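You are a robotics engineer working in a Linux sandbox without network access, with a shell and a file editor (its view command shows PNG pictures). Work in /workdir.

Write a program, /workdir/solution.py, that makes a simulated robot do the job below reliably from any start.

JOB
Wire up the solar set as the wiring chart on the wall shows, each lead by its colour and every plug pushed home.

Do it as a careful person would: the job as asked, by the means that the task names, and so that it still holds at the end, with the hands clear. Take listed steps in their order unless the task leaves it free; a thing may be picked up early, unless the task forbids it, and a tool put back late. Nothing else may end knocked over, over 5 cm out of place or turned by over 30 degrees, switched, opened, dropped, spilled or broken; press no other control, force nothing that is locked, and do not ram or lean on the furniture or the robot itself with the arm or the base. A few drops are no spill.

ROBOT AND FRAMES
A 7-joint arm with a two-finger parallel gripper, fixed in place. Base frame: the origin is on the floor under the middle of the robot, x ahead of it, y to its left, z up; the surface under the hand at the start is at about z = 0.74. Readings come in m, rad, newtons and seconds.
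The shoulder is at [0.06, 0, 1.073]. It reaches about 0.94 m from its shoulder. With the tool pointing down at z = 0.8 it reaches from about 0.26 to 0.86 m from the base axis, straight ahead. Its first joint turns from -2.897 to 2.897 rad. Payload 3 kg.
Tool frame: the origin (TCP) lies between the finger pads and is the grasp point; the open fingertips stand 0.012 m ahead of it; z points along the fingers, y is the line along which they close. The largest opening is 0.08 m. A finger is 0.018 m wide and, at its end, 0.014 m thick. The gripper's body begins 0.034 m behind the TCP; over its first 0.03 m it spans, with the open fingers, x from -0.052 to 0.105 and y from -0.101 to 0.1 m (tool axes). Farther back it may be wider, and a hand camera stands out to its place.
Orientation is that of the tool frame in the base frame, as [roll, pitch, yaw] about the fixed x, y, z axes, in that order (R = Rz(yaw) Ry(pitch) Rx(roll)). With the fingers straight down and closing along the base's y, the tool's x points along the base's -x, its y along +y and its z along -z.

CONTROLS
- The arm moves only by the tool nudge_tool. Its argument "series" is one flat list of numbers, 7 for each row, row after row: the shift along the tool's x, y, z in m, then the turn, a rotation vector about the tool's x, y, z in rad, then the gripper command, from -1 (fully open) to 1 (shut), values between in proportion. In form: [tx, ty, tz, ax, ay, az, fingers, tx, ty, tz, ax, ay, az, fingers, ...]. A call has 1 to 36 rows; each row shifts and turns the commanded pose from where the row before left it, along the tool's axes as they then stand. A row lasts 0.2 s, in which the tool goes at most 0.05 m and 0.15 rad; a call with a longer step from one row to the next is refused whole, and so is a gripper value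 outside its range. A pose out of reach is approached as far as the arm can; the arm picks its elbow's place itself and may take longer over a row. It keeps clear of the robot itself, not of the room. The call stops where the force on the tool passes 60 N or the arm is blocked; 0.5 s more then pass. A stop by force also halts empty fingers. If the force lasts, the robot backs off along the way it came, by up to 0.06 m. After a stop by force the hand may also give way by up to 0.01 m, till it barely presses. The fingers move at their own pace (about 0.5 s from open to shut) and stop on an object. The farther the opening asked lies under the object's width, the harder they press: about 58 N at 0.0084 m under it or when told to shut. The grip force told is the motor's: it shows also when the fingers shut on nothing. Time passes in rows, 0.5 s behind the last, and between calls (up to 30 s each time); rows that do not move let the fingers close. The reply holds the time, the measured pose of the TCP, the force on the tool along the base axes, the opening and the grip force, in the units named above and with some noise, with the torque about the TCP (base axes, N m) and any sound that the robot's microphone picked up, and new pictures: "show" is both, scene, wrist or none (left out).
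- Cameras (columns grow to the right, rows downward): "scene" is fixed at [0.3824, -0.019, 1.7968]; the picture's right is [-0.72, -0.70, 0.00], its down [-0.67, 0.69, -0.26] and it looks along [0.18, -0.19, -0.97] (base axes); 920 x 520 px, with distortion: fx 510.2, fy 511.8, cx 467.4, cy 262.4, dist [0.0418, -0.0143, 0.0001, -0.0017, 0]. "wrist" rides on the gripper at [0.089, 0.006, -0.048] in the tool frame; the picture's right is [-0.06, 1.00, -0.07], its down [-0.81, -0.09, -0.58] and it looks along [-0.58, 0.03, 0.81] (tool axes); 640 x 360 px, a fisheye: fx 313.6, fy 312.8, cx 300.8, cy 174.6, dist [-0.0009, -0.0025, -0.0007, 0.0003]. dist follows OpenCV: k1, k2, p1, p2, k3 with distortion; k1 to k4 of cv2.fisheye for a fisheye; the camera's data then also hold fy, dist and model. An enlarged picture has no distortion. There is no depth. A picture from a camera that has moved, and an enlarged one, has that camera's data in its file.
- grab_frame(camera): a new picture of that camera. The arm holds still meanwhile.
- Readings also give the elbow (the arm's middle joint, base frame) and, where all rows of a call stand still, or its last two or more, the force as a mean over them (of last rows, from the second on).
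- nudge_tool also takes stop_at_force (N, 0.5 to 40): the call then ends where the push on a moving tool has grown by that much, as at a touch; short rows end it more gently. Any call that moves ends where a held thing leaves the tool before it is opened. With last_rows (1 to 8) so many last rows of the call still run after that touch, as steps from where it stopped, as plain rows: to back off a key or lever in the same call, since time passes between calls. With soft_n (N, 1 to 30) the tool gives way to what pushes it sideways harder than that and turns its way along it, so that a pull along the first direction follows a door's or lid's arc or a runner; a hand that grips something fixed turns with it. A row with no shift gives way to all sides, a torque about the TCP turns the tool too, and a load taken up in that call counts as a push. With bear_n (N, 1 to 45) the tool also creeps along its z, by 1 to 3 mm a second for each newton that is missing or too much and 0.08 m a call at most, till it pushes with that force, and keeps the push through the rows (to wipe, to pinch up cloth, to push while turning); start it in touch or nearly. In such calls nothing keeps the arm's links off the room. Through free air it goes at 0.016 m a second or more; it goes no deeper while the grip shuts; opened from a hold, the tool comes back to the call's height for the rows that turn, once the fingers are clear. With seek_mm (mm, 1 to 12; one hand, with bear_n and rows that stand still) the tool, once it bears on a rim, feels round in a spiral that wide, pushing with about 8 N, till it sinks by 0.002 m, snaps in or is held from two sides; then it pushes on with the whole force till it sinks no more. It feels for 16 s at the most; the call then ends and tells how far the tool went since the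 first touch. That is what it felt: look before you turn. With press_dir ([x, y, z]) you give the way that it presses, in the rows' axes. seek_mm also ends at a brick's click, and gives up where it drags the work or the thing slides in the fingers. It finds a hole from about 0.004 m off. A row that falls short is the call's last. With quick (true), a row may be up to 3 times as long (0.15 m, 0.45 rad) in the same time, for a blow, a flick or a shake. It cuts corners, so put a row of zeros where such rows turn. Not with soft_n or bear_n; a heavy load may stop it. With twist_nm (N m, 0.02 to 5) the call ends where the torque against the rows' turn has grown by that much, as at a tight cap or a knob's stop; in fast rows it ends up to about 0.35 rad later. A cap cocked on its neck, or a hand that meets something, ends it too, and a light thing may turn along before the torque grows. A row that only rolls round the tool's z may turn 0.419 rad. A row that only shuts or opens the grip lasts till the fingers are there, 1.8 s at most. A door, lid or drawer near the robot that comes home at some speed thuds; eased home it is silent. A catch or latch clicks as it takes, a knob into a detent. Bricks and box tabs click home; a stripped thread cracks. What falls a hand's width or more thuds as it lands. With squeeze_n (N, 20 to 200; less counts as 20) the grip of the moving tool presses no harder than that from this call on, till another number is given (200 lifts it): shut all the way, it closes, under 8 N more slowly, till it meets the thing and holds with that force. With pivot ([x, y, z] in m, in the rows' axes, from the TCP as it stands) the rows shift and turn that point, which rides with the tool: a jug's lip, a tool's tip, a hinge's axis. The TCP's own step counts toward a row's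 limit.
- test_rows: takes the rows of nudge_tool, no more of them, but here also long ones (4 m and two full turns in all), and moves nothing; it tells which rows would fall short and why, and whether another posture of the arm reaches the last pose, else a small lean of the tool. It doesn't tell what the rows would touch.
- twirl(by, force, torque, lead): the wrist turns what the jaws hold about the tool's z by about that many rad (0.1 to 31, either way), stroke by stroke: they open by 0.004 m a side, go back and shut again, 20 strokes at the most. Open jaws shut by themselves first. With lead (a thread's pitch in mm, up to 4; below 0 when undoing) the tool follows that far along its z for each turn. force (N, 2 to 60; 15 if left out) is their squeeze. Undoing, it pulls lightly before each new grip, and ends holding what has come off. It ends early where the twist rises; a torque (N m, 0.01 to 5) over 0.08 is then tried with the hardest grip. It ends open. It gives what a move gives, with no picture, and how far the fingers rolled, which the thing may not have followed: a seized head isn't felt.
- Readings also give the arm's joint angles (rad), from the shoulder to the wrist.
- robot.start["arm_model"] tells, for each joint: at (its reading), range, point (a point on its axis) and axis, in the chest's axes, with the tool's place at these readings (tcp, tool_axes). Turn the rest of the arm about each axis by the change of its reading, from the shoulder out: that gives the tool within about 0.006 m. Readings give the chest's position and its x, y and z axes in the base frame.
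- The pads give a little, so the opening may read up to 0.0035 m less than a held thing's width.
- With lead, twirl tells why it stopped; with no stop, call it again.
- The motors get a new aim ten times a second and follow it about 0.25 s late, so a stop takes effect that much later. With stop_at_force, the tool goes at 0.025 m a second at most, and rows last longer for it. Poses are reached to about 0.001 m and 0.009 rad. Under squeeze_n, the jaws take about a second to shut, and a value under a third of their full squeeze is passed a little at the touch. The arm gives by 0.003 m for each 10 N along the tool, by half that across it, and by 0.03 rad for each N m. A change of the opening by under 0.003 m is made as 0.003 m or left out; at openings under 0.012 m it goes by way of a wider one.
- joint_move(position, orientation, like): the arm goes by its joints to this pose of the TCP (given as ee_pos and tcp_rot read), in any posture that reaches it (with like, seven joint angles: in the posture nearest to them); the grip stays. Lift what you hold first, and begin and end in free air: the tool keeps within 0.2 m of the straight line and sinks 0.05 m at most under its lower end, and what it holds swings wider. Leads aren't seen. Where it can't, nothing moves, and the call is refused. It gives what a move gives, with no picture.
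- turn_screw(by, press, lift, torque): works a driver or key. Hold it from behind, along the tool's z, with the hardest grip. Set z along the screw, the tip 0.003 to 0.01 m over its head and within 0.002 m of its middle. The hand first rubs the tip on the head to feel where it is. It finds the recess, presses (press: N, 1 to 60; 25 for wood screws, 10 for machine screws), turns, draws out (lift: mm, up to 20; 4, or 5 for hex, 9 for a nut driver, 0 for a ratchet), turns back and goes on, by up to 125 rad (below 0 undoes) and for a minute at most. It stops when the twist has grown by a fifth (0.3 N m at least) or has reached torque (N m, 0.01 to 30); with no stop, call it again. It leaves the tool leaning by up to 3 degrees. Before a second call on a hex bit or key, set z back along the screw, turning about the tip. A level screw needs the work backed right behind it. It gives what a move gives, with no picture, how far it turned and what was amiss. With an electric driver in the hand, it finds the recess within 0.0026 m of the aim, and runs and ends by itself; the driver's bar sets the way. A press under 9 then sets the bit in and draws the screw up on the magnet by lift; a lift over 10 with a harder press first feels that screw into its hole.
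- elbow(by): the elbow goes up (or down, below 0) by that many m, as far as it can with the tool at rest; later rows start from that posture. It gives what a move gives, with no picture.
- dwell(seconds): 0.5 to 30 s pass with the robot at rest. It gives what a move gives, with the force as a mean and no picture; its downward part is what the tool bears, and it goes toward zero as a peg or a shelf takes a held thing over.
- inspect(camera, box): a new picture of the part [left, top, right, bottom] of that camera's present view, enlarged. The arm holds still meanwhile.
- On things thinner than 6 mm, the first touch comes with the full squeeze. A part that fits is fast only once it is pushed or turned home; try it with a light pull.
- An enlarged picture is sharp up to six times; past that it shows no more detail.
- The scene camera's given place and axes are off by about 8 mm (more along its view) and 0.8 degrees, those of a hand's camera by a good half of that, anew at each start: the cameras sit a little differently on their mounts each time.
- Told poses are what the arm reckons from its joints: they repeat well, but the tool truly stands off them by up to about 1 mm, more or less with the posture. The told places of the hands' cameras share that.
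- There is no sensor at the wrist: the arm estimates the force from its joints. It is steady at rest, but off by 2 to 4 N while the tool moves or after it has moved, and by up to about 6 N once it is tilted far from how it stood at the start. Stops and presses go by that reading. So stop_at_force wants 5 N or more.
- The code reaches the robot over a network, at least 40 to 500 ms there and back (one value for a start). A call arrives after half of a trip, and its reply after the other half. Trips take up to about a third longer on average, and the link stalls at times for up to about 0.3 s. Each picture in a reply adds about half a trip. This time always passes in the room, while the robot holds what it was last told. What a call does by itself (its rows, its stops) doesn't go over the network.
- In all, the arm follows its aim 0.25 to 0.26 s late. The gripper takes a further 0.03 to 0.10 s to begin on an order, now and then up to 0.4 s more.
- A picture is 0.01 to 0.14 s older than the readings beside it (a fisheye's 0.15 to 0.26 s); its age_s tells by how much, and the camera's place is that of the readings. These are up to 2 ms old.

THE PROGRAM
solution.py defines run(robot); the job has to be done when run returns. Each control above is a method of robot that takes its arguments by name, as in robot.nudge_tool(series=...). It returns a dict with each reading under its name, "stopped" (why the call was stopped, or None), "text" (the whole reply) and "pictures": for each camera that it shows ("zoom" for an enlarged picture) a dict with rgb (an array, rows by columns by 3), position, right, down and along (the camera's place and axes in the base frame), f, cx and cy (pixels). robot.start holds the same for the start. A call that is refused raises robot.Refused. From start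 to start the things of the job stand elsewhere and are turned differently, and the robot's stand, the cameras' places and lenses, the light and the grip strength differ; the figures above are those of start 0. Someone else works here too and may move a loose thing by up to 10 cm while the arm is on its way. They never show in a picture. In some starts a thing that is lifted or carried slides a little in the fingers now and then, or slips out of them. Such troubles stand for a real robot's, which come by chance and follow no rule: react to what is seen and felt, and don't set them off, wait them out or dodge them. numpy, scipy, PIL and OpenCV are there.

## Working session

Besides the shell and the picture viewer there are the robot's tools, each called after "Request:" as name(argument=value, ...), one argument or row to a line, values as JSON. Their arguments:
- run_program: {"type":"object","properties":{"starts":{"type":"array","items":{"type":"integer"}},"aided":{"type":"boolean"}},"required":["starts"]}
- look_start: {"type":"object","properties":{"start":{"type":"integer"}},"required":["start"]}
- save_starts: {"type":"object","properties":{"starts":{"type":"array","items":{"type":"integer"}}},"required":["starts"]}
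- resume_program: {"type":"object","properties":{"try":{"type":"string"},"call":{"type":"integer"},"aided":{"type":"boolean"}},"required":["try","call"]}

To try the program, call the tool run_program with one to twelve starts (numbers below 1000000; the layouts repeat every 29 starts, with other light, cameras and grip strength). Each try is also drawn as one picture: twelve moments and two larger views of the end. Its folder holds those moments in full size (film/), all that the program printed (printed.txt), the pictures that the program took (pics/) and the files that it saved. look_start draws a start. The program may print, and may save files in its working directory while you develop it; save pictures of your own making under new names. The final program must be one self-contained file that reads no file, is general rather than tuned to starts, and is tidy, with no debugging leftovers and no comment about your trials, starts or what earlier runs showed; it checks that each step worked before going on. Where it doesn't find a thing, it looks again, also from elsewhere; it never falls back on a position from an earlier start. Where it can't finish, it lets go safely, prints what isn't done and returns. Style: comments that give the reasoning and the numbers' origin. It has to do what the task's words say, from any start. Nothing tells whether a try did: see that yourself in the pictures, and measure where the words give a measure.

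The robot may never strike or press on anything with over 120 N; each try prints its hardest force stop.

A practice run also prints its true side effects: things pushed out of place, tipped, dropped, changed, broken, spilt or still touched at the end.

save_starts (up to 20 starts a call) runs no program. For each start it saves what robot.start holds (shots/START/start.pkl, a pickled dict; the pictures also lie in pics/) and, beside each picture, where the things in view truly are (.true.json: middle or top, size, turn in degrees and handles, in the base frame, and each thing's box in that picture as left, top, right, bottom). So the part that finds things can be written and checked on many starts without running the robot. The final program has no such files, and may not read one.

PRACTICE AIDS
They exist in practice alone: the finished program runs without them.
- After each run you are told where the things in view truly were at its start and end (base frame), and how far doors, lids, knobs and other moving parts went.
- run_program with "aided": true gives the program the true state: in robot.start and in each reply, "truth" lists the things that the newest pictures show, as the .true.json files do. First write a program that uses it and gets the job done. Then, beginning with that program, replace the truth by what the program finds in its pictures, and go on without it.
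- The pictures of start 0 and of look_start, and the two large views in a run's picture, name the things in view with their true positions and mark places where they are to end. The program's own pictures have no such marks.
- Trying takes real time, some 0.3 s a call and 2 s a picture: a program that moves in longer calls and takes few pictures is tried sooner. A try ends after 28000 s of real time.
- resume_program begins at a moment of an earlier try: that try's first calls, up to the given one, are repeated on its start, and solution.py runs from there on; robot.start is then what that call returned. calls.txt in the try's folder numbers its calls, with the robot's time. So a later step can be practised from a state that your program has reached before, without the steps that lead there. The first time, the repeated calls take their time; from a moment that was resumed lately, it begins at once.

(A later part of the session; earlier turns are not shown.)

```bash
cd /workdir; sed -n 520,980p solution.py
```

```text
            wiring = chart_wiring(hand.zoom(np.array([[0.18, y, z] for y in (-0.25, 0.25) for z in (0.15, 0.4)])))
            if wiring:
                return wiring
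    raise Setback("the wiring chart could not be read")


@dataclass(eq=False)
class End:
    """A loose end of a lead: the middle of its plug's body and where the pin points. If the plug
    is not to be seen, the place is where the lead goes out of sight, and there is no heading."""
    place: np.ndarray
    heading: float = None
    misfit: float = None


class Plan:
    """Pictures taken from one place, redrawn as a map at the height of a lying plug's axis."""

    def __init__(self, views, size, low, high, step):
        self.size, self.step, self.eye = size, step, views[0].place
        x, y = np.mgrid[low[0]:high[0]:step, low[1]:high[1]:step]
        self.grid = np.dstack([x, y, np.full_like(x, size * PLUG_WIDTH / 2)])
        # The map ends under the sockets' white rings, and short of the frame that shows at the bench's corners.
        far = self.onto_map(np.array([0, 0, size * (SOCKET_HEIGHT - RING_RADIUS) - 0.002]))[0]
        margins = np.array([view.margin(self.grid) for view in views])
        side = BENCH_SIDE - np.where(x < BENCH_FRONT + 0.004, 0.025, 0.01)
        self.seen = (margins.max(0) > 1) & (x < far) & (abs(y) < side)
        bare = self.seen & (x > BENCH_FRONT + 0.005) & (x < -0.008)
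        self.relative = np.zeros_like(self.grid)
        for number, view in enumerate(views):
            colours = cv2.GaussianBlur(view.colours(self.grid), (0, 0), 0.0005 / step)
            part, sample = margins.argmax(0) == number, bare & (margins[number] > 1)
            if sample.any():
                self.relative[part] = (colours / self.background(colours, sample))[part]
        self.masks = {colour: self.seen & ndimage.binary_opening(mask, np.ones((round(0.002 / step),) * 2))
                      for colour, mask in colour_masks(self.relative).items()}

    def background(self, colours, sample):
        """The bench top's own colour, shadows included: the median over 0.06 m, in which leads are few."""
        stride = round(0.004 / self.step)
        tint = colours / (np.median(colours[sample], 0) + 1)
        sample = sample & (tint.min(2) > 0.8 * tint.max(2))
        thinned = np.where(sample[..., None], colours, np.nan)[::stride, ::stride]
        padded = np.pad(thinned, ((7, 7), (7, 7), (0, 0)), constant_values=np.nan)
        windows = np.lib.stride_tricks.sliding_window_view(padded, (15, 15), (0, 1))[::2, ::2]
        known = sample[::2 * stride, ::2 * stride]
        median = np.ones((*known.shape, 3), np.float32)
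        median[known] = np.nanmedian(windows[known], (2, 3))
        nearest = ndimage.distance_transform_edt(~known, return_distances=False, return_indices=True)
        return cv2.resize(median[tuple(nearest)], colours.shape[1::-1]) + 0.1

    def onto_map(self, points):
        """Where points at any height appear on the map."""
        return self.eye + (points - self.eye) * (self.grid[0, 0, 2] - self.eye[2]) / (points[..., 2:] - self.eye[2])

    def read(self, layer, points):
        cells = (self.onto_map(points) - self.grid[0, 0])[..., :2] / self.step
        return ndimage.map_coordinates(layer, np.moveaxis(cells, -1, 0), float, order=0, mode="nearest")

    def socket_colour(self, socket):
        """The colour of the plug that sticks in a socket, or None. Another cord may lie across it."""
        top = socket + self.size * np.array([[x, y, PLUG_WIDTH / 2] for x in np.linspace(-0.024, -0.014, 6)
                                             for y in np.linspace(-0.004, 0.004, 9)])
        shares = {colour: self.read(mask, top).mean() for colour, mask in self.masks.items()}
        return max(shares, key=shares.get) if sum(shares.values()) > 0.7 else None

    def outline(self, colour, points, middle, heading):
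        """About how far the points lie outside the outline of a plug and the start of its cord.
        Seen at a slant, the top is drawn away from the camera and the underside towards it."""
        half_width, half_length = self.size * PLUG_WIDTH / 2, self.size * PLUG_LENGTH / 2
        axes = turn(heading * UP)[:2, :2]
        slant = (middle - self.eye[:2]) @ axes / (self.eye[2] - half_width) + 1e-9
        # The rounded edges cut a fifth off that, and a white plug's flanks are as dim as the bench.
        top, bottom = half_width * np.array([0.8, 0.4 if colour == "white" else -0.8])
        along, across = ((points - middle) @ axes - slant * (top + bottom) / 2).T
        smear, normal = abs(slant) * (top - bottom) / 2, unit(slant[::-1] * [1, -1])
        body = np.max([abs(along) - half_length - smear[0], abs(across) - half_width - smear[1],
                       abs(along * normal[0] + across * normal[1]) - abs(normal) @ [half_length, half_width]], 0)
        radius = np.interp(-along - half_length, [0, self.size * BOOT_LENGTH], [0.65 * half_width, CORD_WIDTH / 2])
        return np.minimum(body, np.maximum(abs(across) - radius * np.hypot(1, slant[1]), along))

    def fit_plug(self, colour, guess):
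        """Fits the outline to the colour's mask. Other leads may lie on top, so their pixels don't count."""
        hidden = ~self.seen | np.any([mask for other, mask in self.masks.items() if other != colour], 0)
        fit = np.r_[guess[:2], 0.0]
        for headings in (np.arange(0, 360, 10) * DEG, None):
            near = (np.linalg.norm(self.grid[..., :2] - fit[:2], axis=2) < 0.028) & ~hidden
            points, mask = self.grid[near][:, :2], self.masks[colour][near]

            def misses(x):
                return 0.5 - 0.5 * np.tanh(self.outline(colour, points, x[:2], x[2]) / self.step) - mask

            if headings is None:
                starts = [fit]
            else:
                heading = min(headings, key=lambda h: np.sum(misses(np.r_[fit[:2], h]) ** 2))
                starts = [np.r_[fit[:2], heading + flip] for flip in (0, np.pi)]
            best = min((least_squares(misses, x, x_scale=[0.001, 0.001, 0.1], max_nfev=25) for x in starts),
                       key=lambda result: result.cost)
            fit = best.x
        # The misfit is a share of the body's area, taken close to the axis, as its own cord may run alongside.
        corridor = abs((points - fit[:2]) @ level(fit[2] + np.pi / 2)[:2]) < 0.011
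        misfit = np.sum(best.fun[corridor] ** 2) * self.step ** 2 / (PLUG_WIDTH * PLUG_LENGTH)
        return End(np.r_[fit[:2], self.grid[0, 0, 2]], wrap(fit[2]), misfit)

    def plugs(self, colour):
        """The plugs of one colour, best fit first: they are where the mask is twice as thick as a cord."""
        depth = ndimage.distance_transform_edt(self.masks[colour]) * self.step
        thick, count = ndimage.label(depth > 0.004)
        cores = [(thick == n) & (depth > 0.75 * depth[thick == n].max()) for n in range(1, count + 1)]
        found = []
        for plug in sorted((self.fit_plug(colour, self.grid[core].mean(0)) for core in cores), key=lambda p: p.misfit):
            # Two cords side by side are as thick, but leave over a third of the outline empty.
            if (plug.misfit < 0.33 and self.read(self.seen, plug.place[None]).all()
                    and all(np.linalg.norm(plug.place - other.place) > 0.01 for other in found)):
                found.append(plug)
        return found

    def covered(self, colour, plug):
        """Whether another lead lies across a plug's nose, and would be carried along. It has to show
        on both sides, as the shiny pin may pass for white."""
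        to_tip = self.size * (PLUG_LENGTH / 2 + PIN_LENGTH) * level(plug.heading)
        nose = plug.place + 0.005 * UP + np.linspace(0, to_tip, 24)
        aside = 0.004 * level(plug.heading + np.pi / 2)
        return any(self.read(mask, nose + aside).any() and self.read(mask, nose - aside).any()
                   for other, mask in self.masks.items() if other != colour)

    def sticks_out(self, colour, socket):
        """How far short of home a socket's plug is, by the rear of its body."""
        length = self.size * PLUG_LENGTH
        plug = self.fit_plug(colour, self.onto_map(socket - length / 2 * AHEAD))
        return self.onto_map(socket - length * AHEAD)[0] - (plug.place[0] - length / 2)

    def cord(self, colour, start=None, end=None):
        """The line along a lead. An end that is not given is as far as the lead shows."""
        stride = round(0.002 / self.step)
        points = self.grid[::stride, ::stride][self.masks[colour][::stride, ::stride]]
        if len(points) < 20:
            return None
        tree = cKDTree(points)
        # Hops of up to 0.04 m pass under other leads; their steep price keeps the line on the mask elsewhere.
        hops = tree.sparse_distance_matrix(tree, 0.04, output_type="coo_matrix").tocsr()
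        hops.data *= 1 + np.minimum(hops.data / 0.004, 3)
        parts = csgraph.connected_components(hops)[1]
        main = np.flatnonzero(parts == np.bincount(parts).argmax())

        def farthest(first):
            return main[csgraph.dijkstra(hops, indices=first)[main].argmax()]

        def nearest(point):
            return main[np.linalg.norm(points[main] - point, axis=1).argmin()]

        first = farthest(main[0]) if start is None else nearest(start)
        route = [farthest(first) if end is None else nearest(end)]
        before = csgraph.dijkstra(hops, indices=first, return_predecessors=True)[1]
        while route[-1] != first:
            route.append(before[route[-1]])
        line = np.array([points[near].mean(0) for near in tree.query_ball_point(points[route[::-1]], 0.007)])
        length = np.r_[0, np.linalg.norm(np.diff(line, axis=0), axis=1).cumsum()]
        if length[-1] < 0.03:
            return None
        return np.array([np.interp(np.arange(0, length[-1], CORD_STEP), length, column) for column in line.T]).T


# ---------------------------------------------------------------- room for the hand

def box_points(x, y, z):
    """Points at most 12 mm apart on the faces of a box, given by its three ranges."""
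    ticks = [np.linspace(low, high, int(np.ceil(abs(high - low) / 0.012)) + 1) for low, high in (x, y, z)]
    points = np.array(list(itertools.product(*ticks)))
    return points[((points == points[0]) | (points == points[-1])).any(1)]


OPEN = 0.024  # the opening for all grips: 5 mm to spare on either side of a plug
# The hand in tool axes: fingers, body, the block on its front, camera, flange and wrist.
HULL = np.concatenate([box_points(*box) for box in (
    ((-0.009, 0.009), (-0.026, 0.026), (-0.01, 0.012)), ((-0.01, 0.01), (-0.039, 0.039), (-0.034, -0.012)),
    ((-0.022, 0.022), (-0.104, 0.104), (-0.06, -0.034)), ((-0.03, 0.03), (-0.104, 0.104), (-0.11, -0.06)),
    ((-0.052, -0.03), (-0.018, 0.018), (-0.082, -0.046)), ((0.07, 0.105), (-0.018, 0.018), (-0.085, -0.05)),
    ((-0.044, 0.044), (-0.09, 0.044), (-0.155, -0.11)), ((-0.06, 0.06), (-0.06, 0.06), (-0.3, -0.155)))])

# The devices at their nominal size, as boxes standing on the bench: the sockets that they are
# centred on, then front, back, half width and top.
DEVICES = [([0], 0, 0.04, 0.034, 0.067), ([0], 0.05, 0.17, 0.095, 0.26), ([1], 0, 0.062, 0.031, 0.135),
           ([3, 4], 0, 0.07, 0.094, 0.112), ([6], 0, 0.062, 0.031, 0.067), ([6], 0.004, 0.06, 0.051, 0.175),
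           ([7], -0.001, 0.07, 0.078, 0.102)]


class Room:
    """What the hand has to keep clear of, as boxes in the bench frame."""

    def __init__(self, sockets, size, filled):
        boxes = [([0.16, -1, -1], [1, 1, 1])]  # the wall
        # Other people's things stand on the tables to either side.
        boxes += [([-0.4, BENCH_SIDE + 0.02, -1], [1, 1, 0.32]), ([-0.4, -1, -1], [1, -BENCH_SIDE - 0.015, 0.32])]
        for numbers, *shape in DEVICES:
            front, back, half_width, top = size * np.array(shape)
            y = sockets[numbers, 1].mean()
            boxes.append(([front, y - half_width, -1], [back, y + half_width, top]))
        # A plug in its socket counts with the first centimetre of its cord; the rest gives way.
        boxes += [(sockets[n] - [0.052, 0.007, 1], sockets[n] + [0, 0.007, 0.005]) for n in filled]
        self.low, self.high = np.array(boxes).transpose(1, 0, 2)[:, :, None]

    def clearance(self, place, axes):
        points = place + HULL @ axes.T
        return np.maximum(self.low - points, points - self.high).max(2).min()

    def allows(self, *poses, spare=0.004):
        """Whether the hand stays clear in the poses and on the straight ways between them."""
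        for (place, axes), (goal, goal_axes) in zip(poses, poses[1:]):
            spin = turn_vector(axes.T @ goal_axes)
            count = int(np.linalg.norm(goal - place) / 0.02 + np.linalg.norm(spin) / 0.2) + 1
            for share in np.arange(count) / count:
                if self.clearance(place + share * (goal - place), axes @ turn(share * spin)) < spare:
                    return False
        return self.clearance(*poses[-1]) >= spare


# ---------------------------------------------------------------- the job

WORK_HEIGHT = 0.74  # of the bench top in the base frame, roughly, as the task gives it
# At this tilt the block on the hand's front stays behind the plug's face and the camera above the bench.
TILT = 28 * DEG
GRIP_BACK = 0.029  # from the plug's face back to the TCP, so that the fingertips end short of the device
GRIP_HEIGHT = 0.017  # of the TCP, with the fingertips just above the bench
GRIP_ABOVE = 0.011  # so far the TCP is then above the plug's axis
DRAG_HEIGHT = 0.032  # the fingertips pass over lying plugs
CARRY_HEIGHT = 0.08  # the fingertips pass over the plugs in their sockets and the cords that hang from them
APPROACH_HEIGHT = 0.24  # the hand can turn above the fan, the tallest device in the front row
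TRAVEL_HEIGHT = 0.3  # the hand passes over all devices
MID_BENCH = -0.16  # at this x the hand, 0.21 m across, can turn every way clear of the plugs in their sockets
LOOK_DOWN = attitude(0, -15 * DEG)  # brings the bench under the camera into its picture
FINGER_SPAN = 0.023  # from the TCP to the outside of an open fingertip
PAD_GIVE = 0.0013  # by this the opening reads less than a held plug's width
PINCH = 0.003  # the opening that holds a cord without wedging it into the pads
FULL_PUSH = 45  # the tightest fits take 42 N
ARM_GIVE = 0.0003  # the arm gives by 3 mm for each 10 N
BLOCK_EDGE = np.array([-0.052, 0, -0.046])  # the foremost part of the tilted hand, in tool axes
BLOCK_GAP = 0.0075  # kept between that edge and the device, since a plug that gives way jumps by up to 5 mm
ROCKING = np.array([(3, 0), (4, 3), (4, 0), (4, -3), (6, 0), (7, 0)]) * DEG  # lean and yaw; a pin jams 5 degrees askew


def at_height(pose, height):
    return np.r_[pose[0][:2], height], pose[1]


def times_at(log, colour, place):
    """How often a log of (colour, place) has that lead at about that place."""
    return sum(c == colour and np.linalg.norm((p - place)[:2]) < 0.015 for c, p in log)


class Job:
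    """Looks, does one step and looks again, so that whatever slipped or was moved is seen anew."""

    def __init__(self, hand):
        self.hand = hand
        self.sockets = self.size = self.wiring = self.plan = self.room = None
        self.side_plan = None  # a map from a second place, made after a failure
        self.home = set()  # sockets whose plug has snapped home and stayed there
        self.filled = {}  # socket: colour of the plug seen in it
        self.ends = {}  # colour: its loose ends, from left to right
        self.grips = []  # (colour, place) of all grips so far
        self.failures = []  # and of those that came to nothing
        self.drawn_to = []  # (colour, goal) of the tugs since the last plug went home
        self.cleared = Counter()  # socket: how often plugs were moved out of the way for it

    def views_from_afar(self):
        hand = self.hand
        hand.go(at_height(hand.aim, max(hand.place[2], WORK_HEIGHT + 0.4)))
        yield hand.view(hand.robot.start["pictures"]["scene"], on_wrist=False)
        for aside in (0, 0.25, -0.5):  # the arm may hide the bench from the scene camera
            hand.nudge(aside * LEFT)
            hand.rest()
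            yield hand.look("scene")
            yield hand.look("wrist")

    def views_from_above(self):
        hand = self.hand
        self.withdraw()
        for y in (-0.15, -0.05, -0.25):  # between the controller and the battery
            hand.move((np.array([-0.12, y, 0.42]), attitude(0, 0)))
            hand.rest()
            yield hand.look()

    def find_bench(self, views, height):
        """Puts the frame on the bench, by the first of the views that shows it. False if none does."""
        for view in views:
            if found := spot_bench(view, height):
                self.hand.shift_frame(*found)
                return True
        return False

    def rise(self):
        """Takes the empty hand up and away from the devices, looking and feeling for a cord that hangs on it."""
        hand = self.hand
        for last_try in (False, False, False, True):
            if hand.place[2] > TRAVEL_HEIGHT - 0.01:
                return
            # Straight up is best. A wrist at the end of its bend is left as it is, and an arm that
            # would meet the robot's own stand makes for the middle of the bench.
            (x, y, z), axes = hand.aim
            low = np.array([x, y, max(z, 0.12)])
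            high, inwards = np.array([[min(x, -0.12), y, TRAVEL_HEIGHT], [MID_BENCH, y / 2, TRAVEL_HEIGHT]])
            ways = list(itertools.product([(low, axes), hand.stiff_wristed(low)],
                                          [(high, axes), hand.stiff_wristed(high), hand.stiff_wristed(inwards)]))
            halfway, top = next((way for way in ways if hand.can_follow(*way)), ways[-1])
            felt = hand.snags(halfway)
            hand.set_gap(OPEN)
            seen = not last_try and hand.cord_on_pads()
            if felt or seen or hand.snags(top):
                self.shed()
                if last_try:
                    raise Setback("the hand is caught in a cord")

    def shed(self):
        """Gets rid of a cord that hangs on a pad. Lying slack it keeps its direction, so a finger
        that is turned by over a right angle comes out from under it."""
        hand = self.hand
        heading = np.arctan2(-hand.axes[0, 1], hand.axes[1, 1])
        low = np.array([MID_BENCH, np.clip(hand.place[1], -0.3, 0.3), 0.03]), attitude(heading, 0)
        hand.move(at_height(low, max(hand.place[2] - 0.04, CARRY_HEIGHT)), low, stop_at_force=7)
        hand.set_gap(0.08)
        hand.snags((hand.aim[0], attitude(heading - np.copysign(110 * DEG, heading), 0)))

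    def withdraw(self, aside=0.0):
        """Takes the empty hand to where it overlooks the bench."""
        hand = self.hand
        self.rise()
        lookout = np.array([-0.25, aside, 0.42]), LOOK_DOWN
        if not hand.swing_to(*lookout):
            hand.move(lookout, speed=0.1)
        hand.rest()

    # ------------------------------------------------------------ looking

    def overlook(self, aside):
        """Maps the whole bench. Gives the sockets in which the right plug is seen."""
        self.withdraw(aside)
        views = [self.hand.zoom(np.array([[-0.34, y, 0], [0.03, y, 0], [-0.2, y + 0.18, 0], [-0.2, y - 0.18, 0]]))
                 for y in (0.31, 0, -0.31)]
        self.plan = Plan(views, self.size, (-0.35, -BENCH_SIDE), (0.04, BENCH_SIDE), 0.001)
        return {n for n, socket in enumerate(self.sockets) if self.plan.socket_colour(socket) == self.colour_for(n)}

    def colour_for(self, number):
        return next(colour for colour, pair in self.wiring.items() if number in pair)

    def locate_leads(self, seen):
        # A plug that twice could not be pressed home only leans at its socket, and counts as loose.
        self.filled = {n: self.colour_for(n) for n in sorted(self.home | seen)
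                       if n in self.home or times_at(self.failures, self.colour_for(n), self.sockets[n]) < 2}
        self.ends = {colour: self.loose_ends(colour) for colour in COLOURS}
        self.room = Room(self.sockets, self.size, self.filled)

    def anchors(self, colour):
        """The middles of a lead's plugs that are in sockets."""
        return [self.sockets[n] - PLUG_LENGTH / 2 * AHEAD for n, seen in self.filled.items() if seen == colour]

    def loose_ends(self, colour):
        fixed = [self.plan.onto_map(anchor) for anchor in self.anchors(colour)]
        count = len(self.open_sockets(colour))
        if count == 0:
            return []
        ends = [plug for plug in self.plan.plugs(colour)
                if all(np.linalg.norm(plug.place - place) > 0.015 for place in fixed)][:count]
        if len(ends) < count:
            line = self.plan.cord(colour, next(iter(fixed + [end.place for end in ends]), None))
            if line is not None:
                ends += [End(line[-1]), End(line[0])][:count - len(ends)]
        # Left and right are told 0.06 m behind the plugs, as these may lie crossed.
        return sorted(ends, key=lambda end: 0.06 * np.sin(end.heading or 0) - end.place[1])

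    def open_sockets(self, colour):
        return [n for n in self.wiring[colour] if n not in self.filled]

    def close_up(self, spot):
        """A fine map round a spot, from as nearly overhead as the wall allows."""
        hand = self.hand
        reach = np.array([min(spot[0] + 0.07, -0.08), np.clip(spot[1], -0.33, 0.33)]) - hand.shoulder[:2]
        reach *= min(1, 0.69 / np.linalg.norm(reach))  # farther out the elbow is nearly straight
        hand.go((np.r_[hand.shoulder[:2] + reach, TRAVEL_HEIGHT], attitude(0, -8 * DEG)))
        hand.rest()
        view = hand.zoom(spot + 0.06 * np.array([AHEAD, -AHEAD, LEFT, -LEFT]))
        return Plan([view], self.size, spot - 0.06, spot + 0.06, 0.0005)

    # ------------------------------------------------------------ planning a plug's way to its socket

    @staticmethod
    def fingers_fit(plan, colour, pose, spare, span=FINGER_SPAN, curled=False):
        """Whether the open fingers come down on bare bench, with no other lead between them.
        A curl in the lead itself mostly gives way to them."""
        place, axes = pose
        tip = np.r_[(place + 0.01 * axes[:, 2])[:2], CORD_WIDTH]
        along, across = np.mgrid[-1:1:13j, -1:1:37j] * np.reshape([0.007 + spare, span + spare], (2, 1, 1))
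        points = tip + along[..., None] * np.cross(axes[:, 1], UP) + across[..., None] * axes[:, 1]
        if any(plan.read(mask, points).any() for other, mask in plan.masks.items() if other != colour):
            return False
        return curled or not plan.read(plan.masks[colour], points[abs(across) > OPEN / 2 + 0.002]).any()

    def grip_on(self, plug):
        place = plug.place + (self.size * PLUG_LENGTH / 2 - GRIP_BACK) * level(plug.heading)
        return at_height((place, attitude(plug.heading, TILT)), GRIP_HEIGHT)

    def cornered(self, end, spare=0.005):
        """Whether a plug is hidden, or lies where the hand has no room or reach to take it for plugging in."""
        return end.heading is None or not (self.room.allows(self.grip_on(end), spare=spare)
                                           and self.hand.reaches(*self.grip_on(end)))

    def home_pose(self, number, roll, back=0.0, above=GRIP_ABOVE):
        """The hand's pose with its plug so far back from home. The TCP is so far above the
        plug's axis, and may be rolled about it, as the pin is round."""
        place = self.sockets[number] + above * turn(roll * AHEAD) @ UP - (GRIP_BACK + back) * AHEAD
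        return place, attitude(0, TILT, roll)

    def roll_for(self, number):
        """The least roll with which the arm can push into a socket."""
        for roll in np.array([0, -12, 12, -24, 24]) * DEG:
            if self.hand.reaches(*self.home_pose(number, roll, -0.02)):
                return roll
        return 0.0

    def route(self, plan, colour, plug, number, spare):
        """Clear poses from the grip on a plug to just before a socket, or None."""
        if self.cornered(plug, spare) or plan.covered(colour, plug):
            return None
        grip = self.grip_on(plug)
        # Two tugs straighten a lead, unless it has curled.
        if not self.fingers_fit(plan, colour, grip, spare, curled=self.tugs_at(colour) > 2):
            return None
        roll = self.roll_for(number)
        # On a long way the lead is dragged along, which is done well away from the other plugs.
        far = abs(plug.place[1] - self.sockets[number, 1]) > 0.2
        for back in (0.13, 0.17) if far else (0.05, 0.1, 0.15):
            poses = [grip, at_height(grip, CARRY_HEIGHT), at_height(self.home_pose(number, roll, back), CARRY_HEIGHT),
                     self.home_pose(number, roll, 0.02)]
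            if self.room.allows(*poses, spare=spare):
                return poses
        return None

    # ------------------------------------------------------------ planning a tug

    def free_space(self, colour, points):
        """How far the points are from the other leads."""
        others = np.any([mask for other, mask in self.plan.masks.items() if other != colour], 0)
        return self.plan.read(ndimage.distance_transform_edt(~others), points) * self.plan.step

    def in_the_air(self, colour, points):
        """Whether a stretch of cord stands in an arch, so that from a second place it seems to lie elsewhere."""
        return self.side_plan is not None and not self.side_plan.read(
            ndimage.maximum_filter(self.side_plan.masks[colour], 5), points).all()

    def shade(self, number, points):
        """How deep the points lie in the area that a socket's cord will bar to the fingers: 0.04 m round
        the 0.15 m for which it hangs in the air. Between sockets close together it never comes down."""
        pair = self.sockets[self.wiring[self.colour_for(number)], 1]
        span = pair if np.ptp(pair) < 0.2 else self.sockets[[number], 1]
        return 0.04 - np.hypot(np.maximum(abs(points[..., 1] - span.mean()) - np.ptp(span) / 2, 0),
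                               np.maximum(-0.15 - points[..., 0], 0))

    def lies_flat(self, colour, start, goal):
        """Whether no other lead hangs in the air between two places."""
        track = np.linspace(start, goal, 40)
```

```bash
cd /workdir; sed -n 980,1440p solution.py
```

```text
        track = np.linspace(start, goal, 40)
        crossings = track[self.free_space(colour, track) < 0.01]
        return not any((self.shade(n, crossings) > 0).any() for n, other in self.filled.items() if other != colour)

    def line_from(self, colour, end):
        """The line along a lead from one of its loose ends, or None."""
        others = [*map(self.plan.onto_map, self.anchors(colour)), *(e.place for e in self.ends[colour] if e is not end)]
        return self.plan.cord(colour, end.place, next(iter(others), None))

    def parted_by(self, other, number, places):
        """Whether another lead lies between the places and a socket."""
        mouth = self.plan.onto_map(self.sockets[number] - PLUG_LENGTH * AHEAD)
        return self.plan.read(self.plan.masks[other], np.linspace(places, mouth, 200)).any(0)

    def tugs_at(self, colour):
        return sum(c == colour for c, _ in self.drawn_to)

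    def underpass(self, colour, number, line):
        """Where a lead's last loose end comes out from under a plugged lead, on the side away from its
        socket: the index along the line, and that lead. Carried back over it, the plug would hook the
        two together. None if there is no such place, or if three tugs have not drawn the end through."""
        if line is None or not self.anchors(colour) or self.tugs_at(colour) > 2:
            return None
        fine = np.linspace(line[:-1], line[1:], 5, axis=1)[:30]  # a longer end has slack enough to go round
        hidden = self.plan.read(ndimage.maximum_filter(self.plan.masks[colour], 3), fine) == 0
        for other, mask in self.plan.masks.items():
            covered = np.flatnonzero((hidden * self.plan.read(mask, fine)).any(1))
            if len(covered) and self.anchors(other) and self.parted_by(other, number, line[0]):
                return covered[-1], other
        return None

    def tug_goals(self, colour, end, number, line, index, avoid, bridge):
        """Where the cord's point of that index had best be drawn, the best first: places, each with
        the plug as it will lie then. The shade of the sockets to avoid is no place for it, nor is
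        the far side of a lead that bridges it."""
        spot, length = line[index], CORD_STEP * index
        stiff = end.heading is not None and length < 0.06  # so short an end turns with the hand
        headings = np.array([-70, -35, 0, 35, 70]) * DEG if stiff else 0
        x, y, heading = (axis.ravel() for axis in np.meshgrid(
            np.arange(-0.23, -0.1, 0.015), np.arange(-0.36, 0.37, 0.01), headings))
        goals = np.c_[x, y, np.full_like(x, spot[2])]
        if not stiff:  # a longer one trails behind
            heading = np.arctan2(*(line[0] - goals).T[1::-1])
        pointing = np.c_[np.cos(heading), np.sin(heading), 0 * x]
        plugs = goals + length * pointing
        drawn = np.linalg.norm(plugs - line[0], axis=1) if stiff else np.linalg.norm(line[0] - goals, axis=1) - length
        way = np.linalg.norm(goals - spot, axis=1)

        # Drawn far by its middle, a lead folds up; and one that is plugged in must keep some slack.
        # The traced line cuts loops short, but each lead is at least 0.2 m longer than its sockets are apart.
        allowed = (drawn > 0.02) & (way < (0.25 if stiff else 0.17))
        whole = max(CORD_STEP * len(line), np.ptp(self.sockets[self.wiring[colour], 1]) + 0.2)
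        for anchor in self.anchors(colour):
            allowed &= np.linalg.norm(goals - anchor, axis=1) < whole - length - 0.05
        if bridge:
            allowed &= ~self.parted_by(bridge, number, plugs)

        # The merit is in metres. The plug should come to lie mid-bench with room for both fingers, ...
        ahead, aside = 0.01 * pointing, 0.018 * np.cross(pointing, UP)
        needed = plugs + np.array([ahead, -ahead - aside, -ahead + aside])
        staying = line[min(index + 25, len(line) - 1):]  # farther than 0.125 m from the grip, the cord hardly moves
        merit = 6 * np.minimum(self.free_space(colour, needed), cKDTree(staying).query(needed)[0]).min(0).clip(0, 0.025)
        merit -= 3 * np.maximum(abs(plugs[:, :2] - [MID_BENCH, 0]) - [0.06, 0.33], 0).sum(1)
        merit -= 5 * np.max([0 * x, *(self.shade(n, plugs) + 0.015 for n in avoid)], 0)
        # ... after a short tug, towards its socket, that really moves it; a hidden one may be far in.
        merit += 2 * np.minimum(drawn, 0.12 if end.heading is None else 0.04)
        merit -= 0.5 * way + 0.2 * abs(plugs[:, 1] - self.sockets[number, 1])
        # Its cord should bend little, stay on the bench and make no loop round the other end.
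        merit += 0.03 * (pointing * (AHEAD + unit(goals - staying[0]))).sum(1)
        merit -= 2 * np.maximum(BENCH_FRONT - (goals - 0.06 * pointing)[:, 0], 0)
        side = 1 if number == self.wiring[colour][0] else -1
        merit -= 2 * np.clip(0.08 - side * (plugs[:, 1] - line[-1, 1]), 0, 0.1)
        # Loose leads that are laid over each other in turn get plaited, and their plugs should stay bare.
        track, trail = np.linspace(spot, goals, 80), np.linspace(staying[0], goals, 30)
        for other, mask in self.plan.masks.items():
            if other != colour and self.ends[other]:
                merit -= 0.06 * self.plan.read(mask, track).any(0)
                apart = np.min([np.linalg.norm(trail - plug.place, axis=2) for plug in self.ends[other]], (0, 1))
                merit -= 5 * np.maximum(0.03 - apart, 0)
        # Within about 0.5 m of the shoulder the wrist runs out of bend; and what did not help is not repeated.
        for centre, radius in [(self.hand.shoulder, 0.5), *((goal, 0.07) for c, goal in self.drawn_to if c == colour)]:
            merit -= 2 * np.maximum(radius - np.linalg.norm((goals - centre)[:, :2], axis=1), 0)

        best = [(goals[n], End(plugs[n], heading[n])) for n in np.argsort(-merit) if allowed[n]][:150]
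        if stiff:  # the plug's pose is known, so it can be put where it is easy to take
            yield from ((goal, plug) for goal, plug in best if self.room.allows(self.grip_on(plug), spare=0.01)
                        and self.hand.posture(*self.grip_on(plug)) is not None)
        yield from best[:20]

    def tug_grips(self, colour, end, line, choosy):
        """The grips on a lead that there is room for, from its end on: index along the line, where
        the end points once the pads have aligned it, the hand's heading and tilt, and its pose.
        Unless choosy, a grip may take another cord along."""
        # Taken behind its boot, a plug droops, so that a cord on its nose slides off.
        first = 7 if end.heading is not None and self.plan.covered(colour, end) else 1
        near, far = range(first, min(12, len(line) - 3), 2), range(13, len(line) - 3, 2)
        # A plug's body is three cords tall, so the fingertips can close on it above cords that lie flat.
        raised = [] if end.heading is None else [1, 0]
        hanging = any(self.shade(n, end.place) > 0 for n in self.filled)
        kinds = [(near, 0, FINGER_SPAN), (raised, CORD_WIDTH, OPEN / 2 if hanging else 0), (far, 0, FINGER_SPAN)]
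        for index, lift, span in [(n, *kind) for indices, *kind in (kinds if choosy else kinds[1:]) for n in indices]:
            spot = line[index]
            if (spot[0] < BENCH_FRONT + 0.004 or times_at(self.failures, colour, spot) > (index < 3)
                    or times_at(self.grips, colour, spot) > 1 + (index < 3)):
                continue
            on_body = end.heading is not None and index < 3
            if choosy and not on_body and self.in_the_air(colour, line[max(index - 2, 0):index + 3]):
                continue
            outward = end.heading if on_body else np.arctan2(*(line[max(index - 2, 0)] - line[index + 2])[1::-1])
            most = 15 if index < 4 else 25  # so much askew, a body or a cord still has 3 mm to either finger
            skews = np.array([0, 180, most, -most, 180 + most, 180 - most]) * DEG
            for skew, tilt in itertools.product(skews, (10 * DEG, TILT)):
                heading = wrap(outward + skew)
                grip = at_height((spot - 0.004 * level(heading), attitude(heading, tilt)), GRIP_HEIGHT + lift)
                if (abs(heading) < 125 * DEG and (not choosy or self.fingers_fit(self.plan, colour, grip, 0.004, span))
                        and self.room.allows(grip, spare=0.007) and self.hand.reaches(*grip)):
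                    yield index, heading + np.pi * (np.cos(skew) < 0), heading, tilt, grip

    def tug_routes(self, colour, end, number, line, avoid, tidy, choosy):
        """For each grip, the poses that lead to the best goal which it can reach."""
        crossing, bridge = tidy and self.underpass(colour, number, line) or (0, None)
        for index, outward, heading, tilt, grip in self.tug_grips(colour, end, line, choosy):
            if index < crossing:
                continue
            limit = (100 if index < 12 else 35) * DEG  # a long end would be slung round
            for place, plug in self.tug_goals(colour, end, number, line, index, avoid, bridge):
                swing = np.clip(wrap(plug.heading - outward), -limit, limit)
                goal = at_height((place, attitude(heading + swing, tilt)), GRIP_HEIGHT)
                # Lifted, a hidden end may climb onto a device, and a long one may fall over and twist the lead.
                low = (bridge or end.heading is None or index >= 12) and self.lies_flat(colour, grip[0], goal[0])
                height = DRAG_HEIGHT if low else CARRY_HEIGHT
                poses = [grip, at_height(grip, height), at_height(goal, height), goal]
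                if abs(heading + swing) < 125 * DEG and self.room.allows(*poses) and self.hand.reaches(*goal):
                    yield poses
                    break

    def tug_step(self, colour, end, number, avoid, tidy, choosy):
        """A step that draws an end into the open, if possible without a change of posture. Or None."""
        line = self.line_from(colour, end)
        if line is None:
            return None
        best = None
        for poses in itertools.islice(self.tug_routes(colour, end, number, line, avoid, tidy, choosy), 20):
            if self.hand.can_follow(at_height(poses[0], APPROACH_HEIGHT), *poses):
                best = poses
                break
            best = best or poses
        if not best:
            return self.rake_step(colour, number, line)
        return colour, best[0][0], partial(self.tug, colour, best)

    def rake_step(self, colour, number, line):
        """A step that draws back a cord which runs along the devices, nearer than the hand's half width,
        and so cannot be gripped: the fingertips come down beyond it and slide over the bench. Or None."""
        ways = []
        for before, spot, after in zip(line, line[2:], line[4:]):
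            start, goal = ((np.array([x, spot[1], GRIP_HEIGHT]), attitude(0, TILT)) for x in (spot[0] + 0.025, -0.17))
            free = self.free_space(colour, np.linspace(start[0], goal[0], 40)).min()
            if (spot[0] > -0.12 and abs(unit(after - before)[0]) < 0.6 and free > FINGER_SPAN
                    and not times_at(self.grips, colour, start[0]) and self.room.allows(start, goal)):
                ways.append((free - 0.3 * abs(spot[1] - self.sockets[number, 1]), start, goal))
        if not ways:
            return None
        _, start, goal = max(ways, key=lambda way: way[0])
        return colour, start[0], partial(self.rake, start, goal)

    # ------------------------------------------------------------ choosing the next step

    def pairings(self, colour, tidy):
        """Which ends may go to which sockets now. Left goes to left, and to be tidy neither end
        is taken past the other, since that may twist the lead into a loop."""
        pairs = list(zip(self.ends[colour], self.open_sockets(colour)))
        if len(pairs) < 2 or not tidy:
            return pairs
        (left, left_socket), (right, right_socket) = pairs
        room = self.sockets[left_socket, 1] - right.place[1], left.place[1] - self.sockets[right_socket, 1]
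        return [pair for pair, apart in zip(pairs, room) if apart >= min(0.07, max(room))]

    def cost(self, colour, end, number):
        """In metres. Leads that lie by their sockets come first, and one that is begun is finished. It is
        begun at its easier end, so that it cannot bunch up when the other is drawn out. Leads that cross
        over are laid on top, but their cornered plugs are got out while all still lies flat."""
        way = abs(end.place[1] - self.sockets[number, 1])
        if len(self.ends[colour]) == 2:
            if not self.cornered(end):
                way += 0.3
            elif way > 0.2 and not self.filled:
                way -= 0.5
            else:
                way += 0.5 if end.heading is None else 0.35
        return way + 0.05 * sum(c == colour for c, _ in self.failures)

    def next_step(self, tidy=True, choosy=True):
        """The best thing to do now: the lead's colour, where it is taken, and the action. Or None."""
        for number, colour in self.filled.items():
            if number not in self.home:
                return colour, self.sockets[number], partial(self.press, colour, number)
        order = sorted(((colour, *pair) for colour in COLOURS for pair in self.pairings(colour, tidy)),
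                       key=lambda task: self.cost(*task))

        def tug_for(rank):
            earlier = [n for other, _, n in order[:rank] if other != order[rank][0]]
            return self.tug_step(*order[rank], earlier, tidy, choosy)

        for rank, (colour, end, number) in enumerate(order):
            if (times_at(self.failures, colour, end.place) or not self.route(self.plan, colour, end, number, 0.005)
                    or tidy and self.underpass(colour, number, self.line_from(colour, end))):
                if step := tug_for(rank):
                    return step
                continue
            for later in range(rank + 1, len(order)):  # a plug that this cord would cover is moved away first
                other, other_end, _ = order[later]
                if (other != colour and self.cleared[number] < 2 and self.shade(number, other_end.place) > 0
                        and (step := tug_for(later))):
                    self.cleared[number] += 1
                    return step
            return colour, end.place, partial(self.plug_in, colour, end, number)
        return None

    # ------------------------------------------------------------ acting

    def come_down(self, poses):
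        """Brings the open hand to just above the first pose, in a posture that gets through all of them."""
        hand = self.hand
        hand.gap = OPEN
        place, axes = poses[0]
        above = [at_height(poses[0], height) for height in (APPROACH_HEIGHT, place[2] + 0.085, place[2] + 0.03)]
        perch = np.array([-0.2, 0.7 * place[1], 0.38]), axes
        for swing in (None, 0, 1, -1):
            if swing is not None:
                hand.move((perch[0], hand.aim[1]))
                hand.swing_to(*perch, swing)
            if self.room.allows(hand.aim, *above) and hand.can_follow(*above, *poses):
                # Near the shoulder the elbow may take another way than was foretold, so it is asked again.
                if hand.move(*above[:2], speed=0.15) and hand.can_follow(above[2], *poses):
                    return hand.go(above[2], speed=0.05)
                hand.go(above[0], speed=0.15)
        raise Setback("the arm cannot follow the way")

    def touch_down(self, grip, spare):
        """Feels for the bench with the fingertips and lifts them just clear. They may stand higher by the spare."""
        hand = self.hand
        if hand.move(at_height(grip, GRIP_HEIGHT + 0.003), speed=0.015, stop_at_force=7):
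            hand.move(at_height(grip, GRIP_HEIGHT - 0.008), speed=0.004, stop_at_force=6)
        if hand.place[2] > GRIP_HEIGHT + spare:
            raise Setback("the hand came down on something")
        hand.nudge(0.0008 * UP)

    def tug(self, colour, poses):
        hand = self.hand
        self.drawn_to.append((colour, poses[-1][0]))
        self.come_down(poses)
        self.touch_down(poses[0], spare=0.007)
        if poses[0][0][2] > max(GRIP_HEIGHT, hand.aim[0][2]):
            hand.go(poses[0], speed=0.015)
        hand.set_gap(PINCH, gently=True)
        hand.rest()  # the fingers overshoot on a thin cord, and take a moment to come back
        if hand.reading["grip_force"] < 0.5:  # a pinched cord gives about 4 N
            raise Setback("the fingers missed the cord")
        hand.go(*poses[1:3], stop_at_force=SNAG_FORCE)
        self.let_go()

    def rake(self, start, goal):
        self.come_down([start, goal])
        self.touch_down(start, spare=0.007)
        self.hand.go(goal, stop_at_force=SNAG_FORCE)

    def plug_in(self, colour, end, number):
        hand = self.hand
        plan = self.close_up(end.place)
        plugs = [plug for plug in plan.plugs(colour) if np.linalg.norm(plug.place - end.place) < 0.025]
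        poses = plugs and self.route(plan, colour, plugs[0], number, spare=0.002)
        if not poses:
            raise Setback("seen from close by, the plug cannot be taken")
        roll = self.roll_for(number)
        self.come_down([*poses, self.home_pose(number, roll, -0.015)])
        self.touch_down(poses[0], spare=0.003)
        hand.set_gap(0)
        back = (poses[0][0] - hand.place) @ level(plugs[0].heading)
        above = hand.place[2] - (hand.opening + PAD_GIVE) / 2  # a square body is as tall as it is wide
        self.check_grip()
        hand.go(*poses[1:3], stop_at_force=SNAG_FORCE)
        with self.at_socket(colour, number):
            hand.go(self.home_pose(number, roll, 0.02, above), stop_at_force=SNAG_FORCE)
            self.check_grip()
            self.insert(*self.home_pose(number, roll, back, above))

    def check_grip(self):
        # A body that its cord has rolled onto an edge is up to a fifth wider.
        if not 0.88 < (self.hand.opening + PAD_GIVE) / (self.size * PLUG_WIDTH) < 1.25:
            raise Setback("the fingers do not hold the plug's body")

    def push(self, home, axes):
        """Pushes the held plug in steps of about 7 N, till it snaps home or gets no farther. The arm
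        also gives sideways under the load, which would jam the pin, so the aim yields to that force.
        The hand leans back about the pin as far as keeps its block clear. A plug that withstands the
        full push sits askew in the fingers, and is rocked. False if the pin has only met the rim."""
        hand = self.hand
        lever = np.array([-GRIP_BACK, 0, GRIP_ABOVE])  # from the socket to the TCP
        step, spin, lean = 0.002 * AHEAD, np.eye(3), 0.0
        unloaded = hand.creep(step * (hand.place[0] < home[0] - PIN_LENGTH), axes)
        touch, rocked = None, 0
        for _ in range(45):  # twice the steps to the full push and through the rocking
            if "snap" in hand.heard:
                break
            force = hand.creep(step, spin @ axes) - unloaded
            load, sideways = -force[0], force * [0, 1, 1]
            depth, *astray = hand.place - hand.axes @ axes.T @ lever - (home - lever)
            edge = hand.place + hand.axes @ BLOCK_EDGE
            # Half a pin past home or a pin aside, the plug has slid or swivelled in the fingers.
            if depth > PIN_LENGTH / 2 or np.hypot(*astray) > PIN_LENGTH or rocked == len(ROCKING):
                break
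            step, yaw = 0.002 * AHEAD, 0.0
            if load > 5 or touch is not None:
                touch = depth if touch is None else touch
                if load > 22 and depth < -0.55 * PIN_LENGTH and depth - touch < 0.001:
                    return False
                advance = 0.002 if np.linalg.norm(sideways) < 3 and load < FULL_PUSH - 5 else 0.0007
                step = ARM_GIVE * sideways + advance * AHEAD * (load <= FULL_PUSH)
            lean += max(BLOCK_GAP + edge[0], 0) / (edge[2] - SOCKET_HEIGHT)
            if load > FULL_PUSH or rocked:
                lean, yaw = max(lean, ROCKING[rocked, 0]), ROCKING[rocked, 1]
                rocked += 1
            before, spin = spin, turn([0, -lean, yaw])
            step = step + (spin - before) @ lever
        return True

    def insert(self, home, axes):
        hand = self.hand
        # The socket's mouth takes the pin from 1.6 mm off, so seven aims cover 3 mm all round.
        ring = [0.0022 * turn(angle * DEG * AHEAD) @ UP for angle in (180, 0, 120, 300, 240, 60)]
        for offset in (0 * UP, *ring):
            hand.go((home + offset - (PIN_LENGTH + 0.006) * AHEAD, axes), speed=0.01)
            hand.settle()
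            if self.push(home, axes):
                return
            hand.move((hand.place - 0.005 * AHEAD, axes), speed=0.015)

    def press(self, colour, number):
        """Takes hold of a plug that sticks in its socket but is not known to be home, and pushes it."""
        hand = self.hand
        home, axes = self.home_pose(number, self.roll_for(number))
        grip = home - np.clip(self.plan.sticks_out(colour, self.sockets[number]), 0, PIN_LENGTH) * AHEAD, axes
        self.come_down([grip, (home + 0.015 * AHEAD, axes)])
        hand.go(grip, speed=0.015, stop_at_force=7)
        hand.settle()
        hand.set_gap(0)
        self.check_grip()
        with self.at_socket(colour, number):
            self.push(home, axes)

    @contextmanager
    def at_socket(self, colour, number):
        """Ends the work at a socket. A plug that has snapped home is let go; any other is brought
        over a free spot, since once set down it lies level for a new grip."""
        hand = self.hand
        with suppress(Setback):
            yield
        hand.move((hand.place, hand.aim[1]), speed=0.02)  # takes the push off, or the hand would spring forward
        if "snap" in hand.heard:
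            hand.set_gap(OPEN)
            self.home.add(number)
            self.drawn_to.clear()
            return
        hand.move((np.r_[min(hand.place[0], -GRIP_BACK - 0.035), hand.place[1:]], hand.aim[1]), speed=0.01)
        hand.heard = ""  # a pop at this point tells nothing about the other plugs
        spots = np.array([[x, hand.place[1] + y, 0] for x in (-0.11, -0.14, -0.17) for y in (0, 0.03, -0.03)])
        spot = spots[np.minimum(self.free_space(colour, spots + 0.01 * AHEAD), 0.04).argmax()]
        hand.move(at_height((spot, attitude(0, TILT)), CARRY_HEIGHT), stop_at_force=SNAG_FORCE)
        raise Setback("the plug did not go home")

    def let_go(self):
        """Sets down whatever is held. A cord is let go at the sockets' height, the highest at which
        cords hang: pressed lower, it could spring up between the fingers and onto a pad."""
        hand = self.hand
        if hand.gap < OPEN and hand.opening > 0.0005:
            while not self.room.allows(at_height(hand.aim, GRIP_HEIGHT), spare=0.002) and hand.place[0] > -0.2:
                if not hand.nudge(-0.02 * AHEAD, stop_at_force=SNAG_FORCE):
                    break
            height = SOCKET_HEIGHT + 0.005 if hand.opening < CORD_WIDTH else GRIP_HEIGHT + 0.002
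            hand.move(at_height(hand.aim, height), speed=0.02, stop_at_force=6)
        hand.set_gap(OPEN)

    # ------------------------------------------------------------ the whole

    def loosened(self, before):
        """The socket whose plug has come out the farthest since an earlier map."""
        def drawn(number):
            plug = self.colour_for(number), self.sockets[number]
            return self.plan.sticks_out(*plug) - (before.sticks_out(*plug) if number in self.filled else 0)

        return max(self.home, key=drawn)

    def vanished(self, colour):
        """Whether neither of a lead's plugs is to be seen."""
        return not self.anchors(colour) and all(end.heading is None for end in self.ends[colour])

    def take_stock(self, after_failure):
        """Looks the bench over and gives the next step, or None when all is done or nothing helps."""
        before, popped = self.plan, "pop" in self.hand.heard
        if after_failure:
            self.overlook(-0.15)
        self.side_plan = self.plan if after_failure else None
        unseen = set(self.home)
        for aside in (0, 0.15, -0.15):  # what is missed from one place is looked for from others
            seen = self.overlook(aside)
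            unseen -= seen
            if popped and self.home and not unseen:  # a plug was pulled loose, but still hangs in its socket
                self.home.remove(self.loosened(before))
                popped = False
            self.locate_leads(seen)
            if unseen:
                continue
            if len(self.home) == len(self.sockets):
                return None
            # Only the devices really hide a plug.
            missed = [colour for colour, ends in self.ends.items() if len(self.open_sockets(colour))
                      > sum(end.heading is not None or end.place[0] > -0.03 for end in ends)]
            if not missed and (step := self.next_step()):
                return step
            last = self.grips and self.grips[-1][0]
            if not aside and last in missed and self.vanished(last):
                self.shed()  # a lead that is gone from the bench may hang on the hand
        self.home -= unseen
        self.locate_leads(seen)
        return self.next_step() or self.next_step(tidy=False) or self.next_step(tidy=False, choosy=False)

    def work(self):
        hand = self.hand
        if not self.find_bench(self.views_from_afar(), WORK_HEIGHT):
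            raise Setback("the solar set was not found")
        self.find_bench(self.views_from_above(), 0)  # a slanting view from afar may be 0.1 m off
        self.sockets, self.size = survey(hand)
        self.wiring = read_chart(hand)
        failed = False
        while (step := self.take_stock(failed)) and len(self.grips) < 90:  # six times the grips that the job takes
            colour, place, action = step
            self.grips.append((colour, place))
            hand.heard, failed = "", False
            try:
                action()
            except Setback:
                failed = True
                self.failures.append((colour, place))
                self.let_go()
            self.rise()


def run(robot):
    job = Job(Hand(robot))
    try:
        job.work()
    except (Setback, robot.Refused) as trouble:
        print(f"Had to stop: {trouble}.")
        with suppress(Setback, robot.Refused):
            job.let_go()
            job.rise()
    missing = [name for number, name in enumerate(SOCKET_NAMES) if number not in job.home]
    print(f"Not done: no plug is home in {', '.join(missing)}." if missing else "All eight plugs are home.")
```

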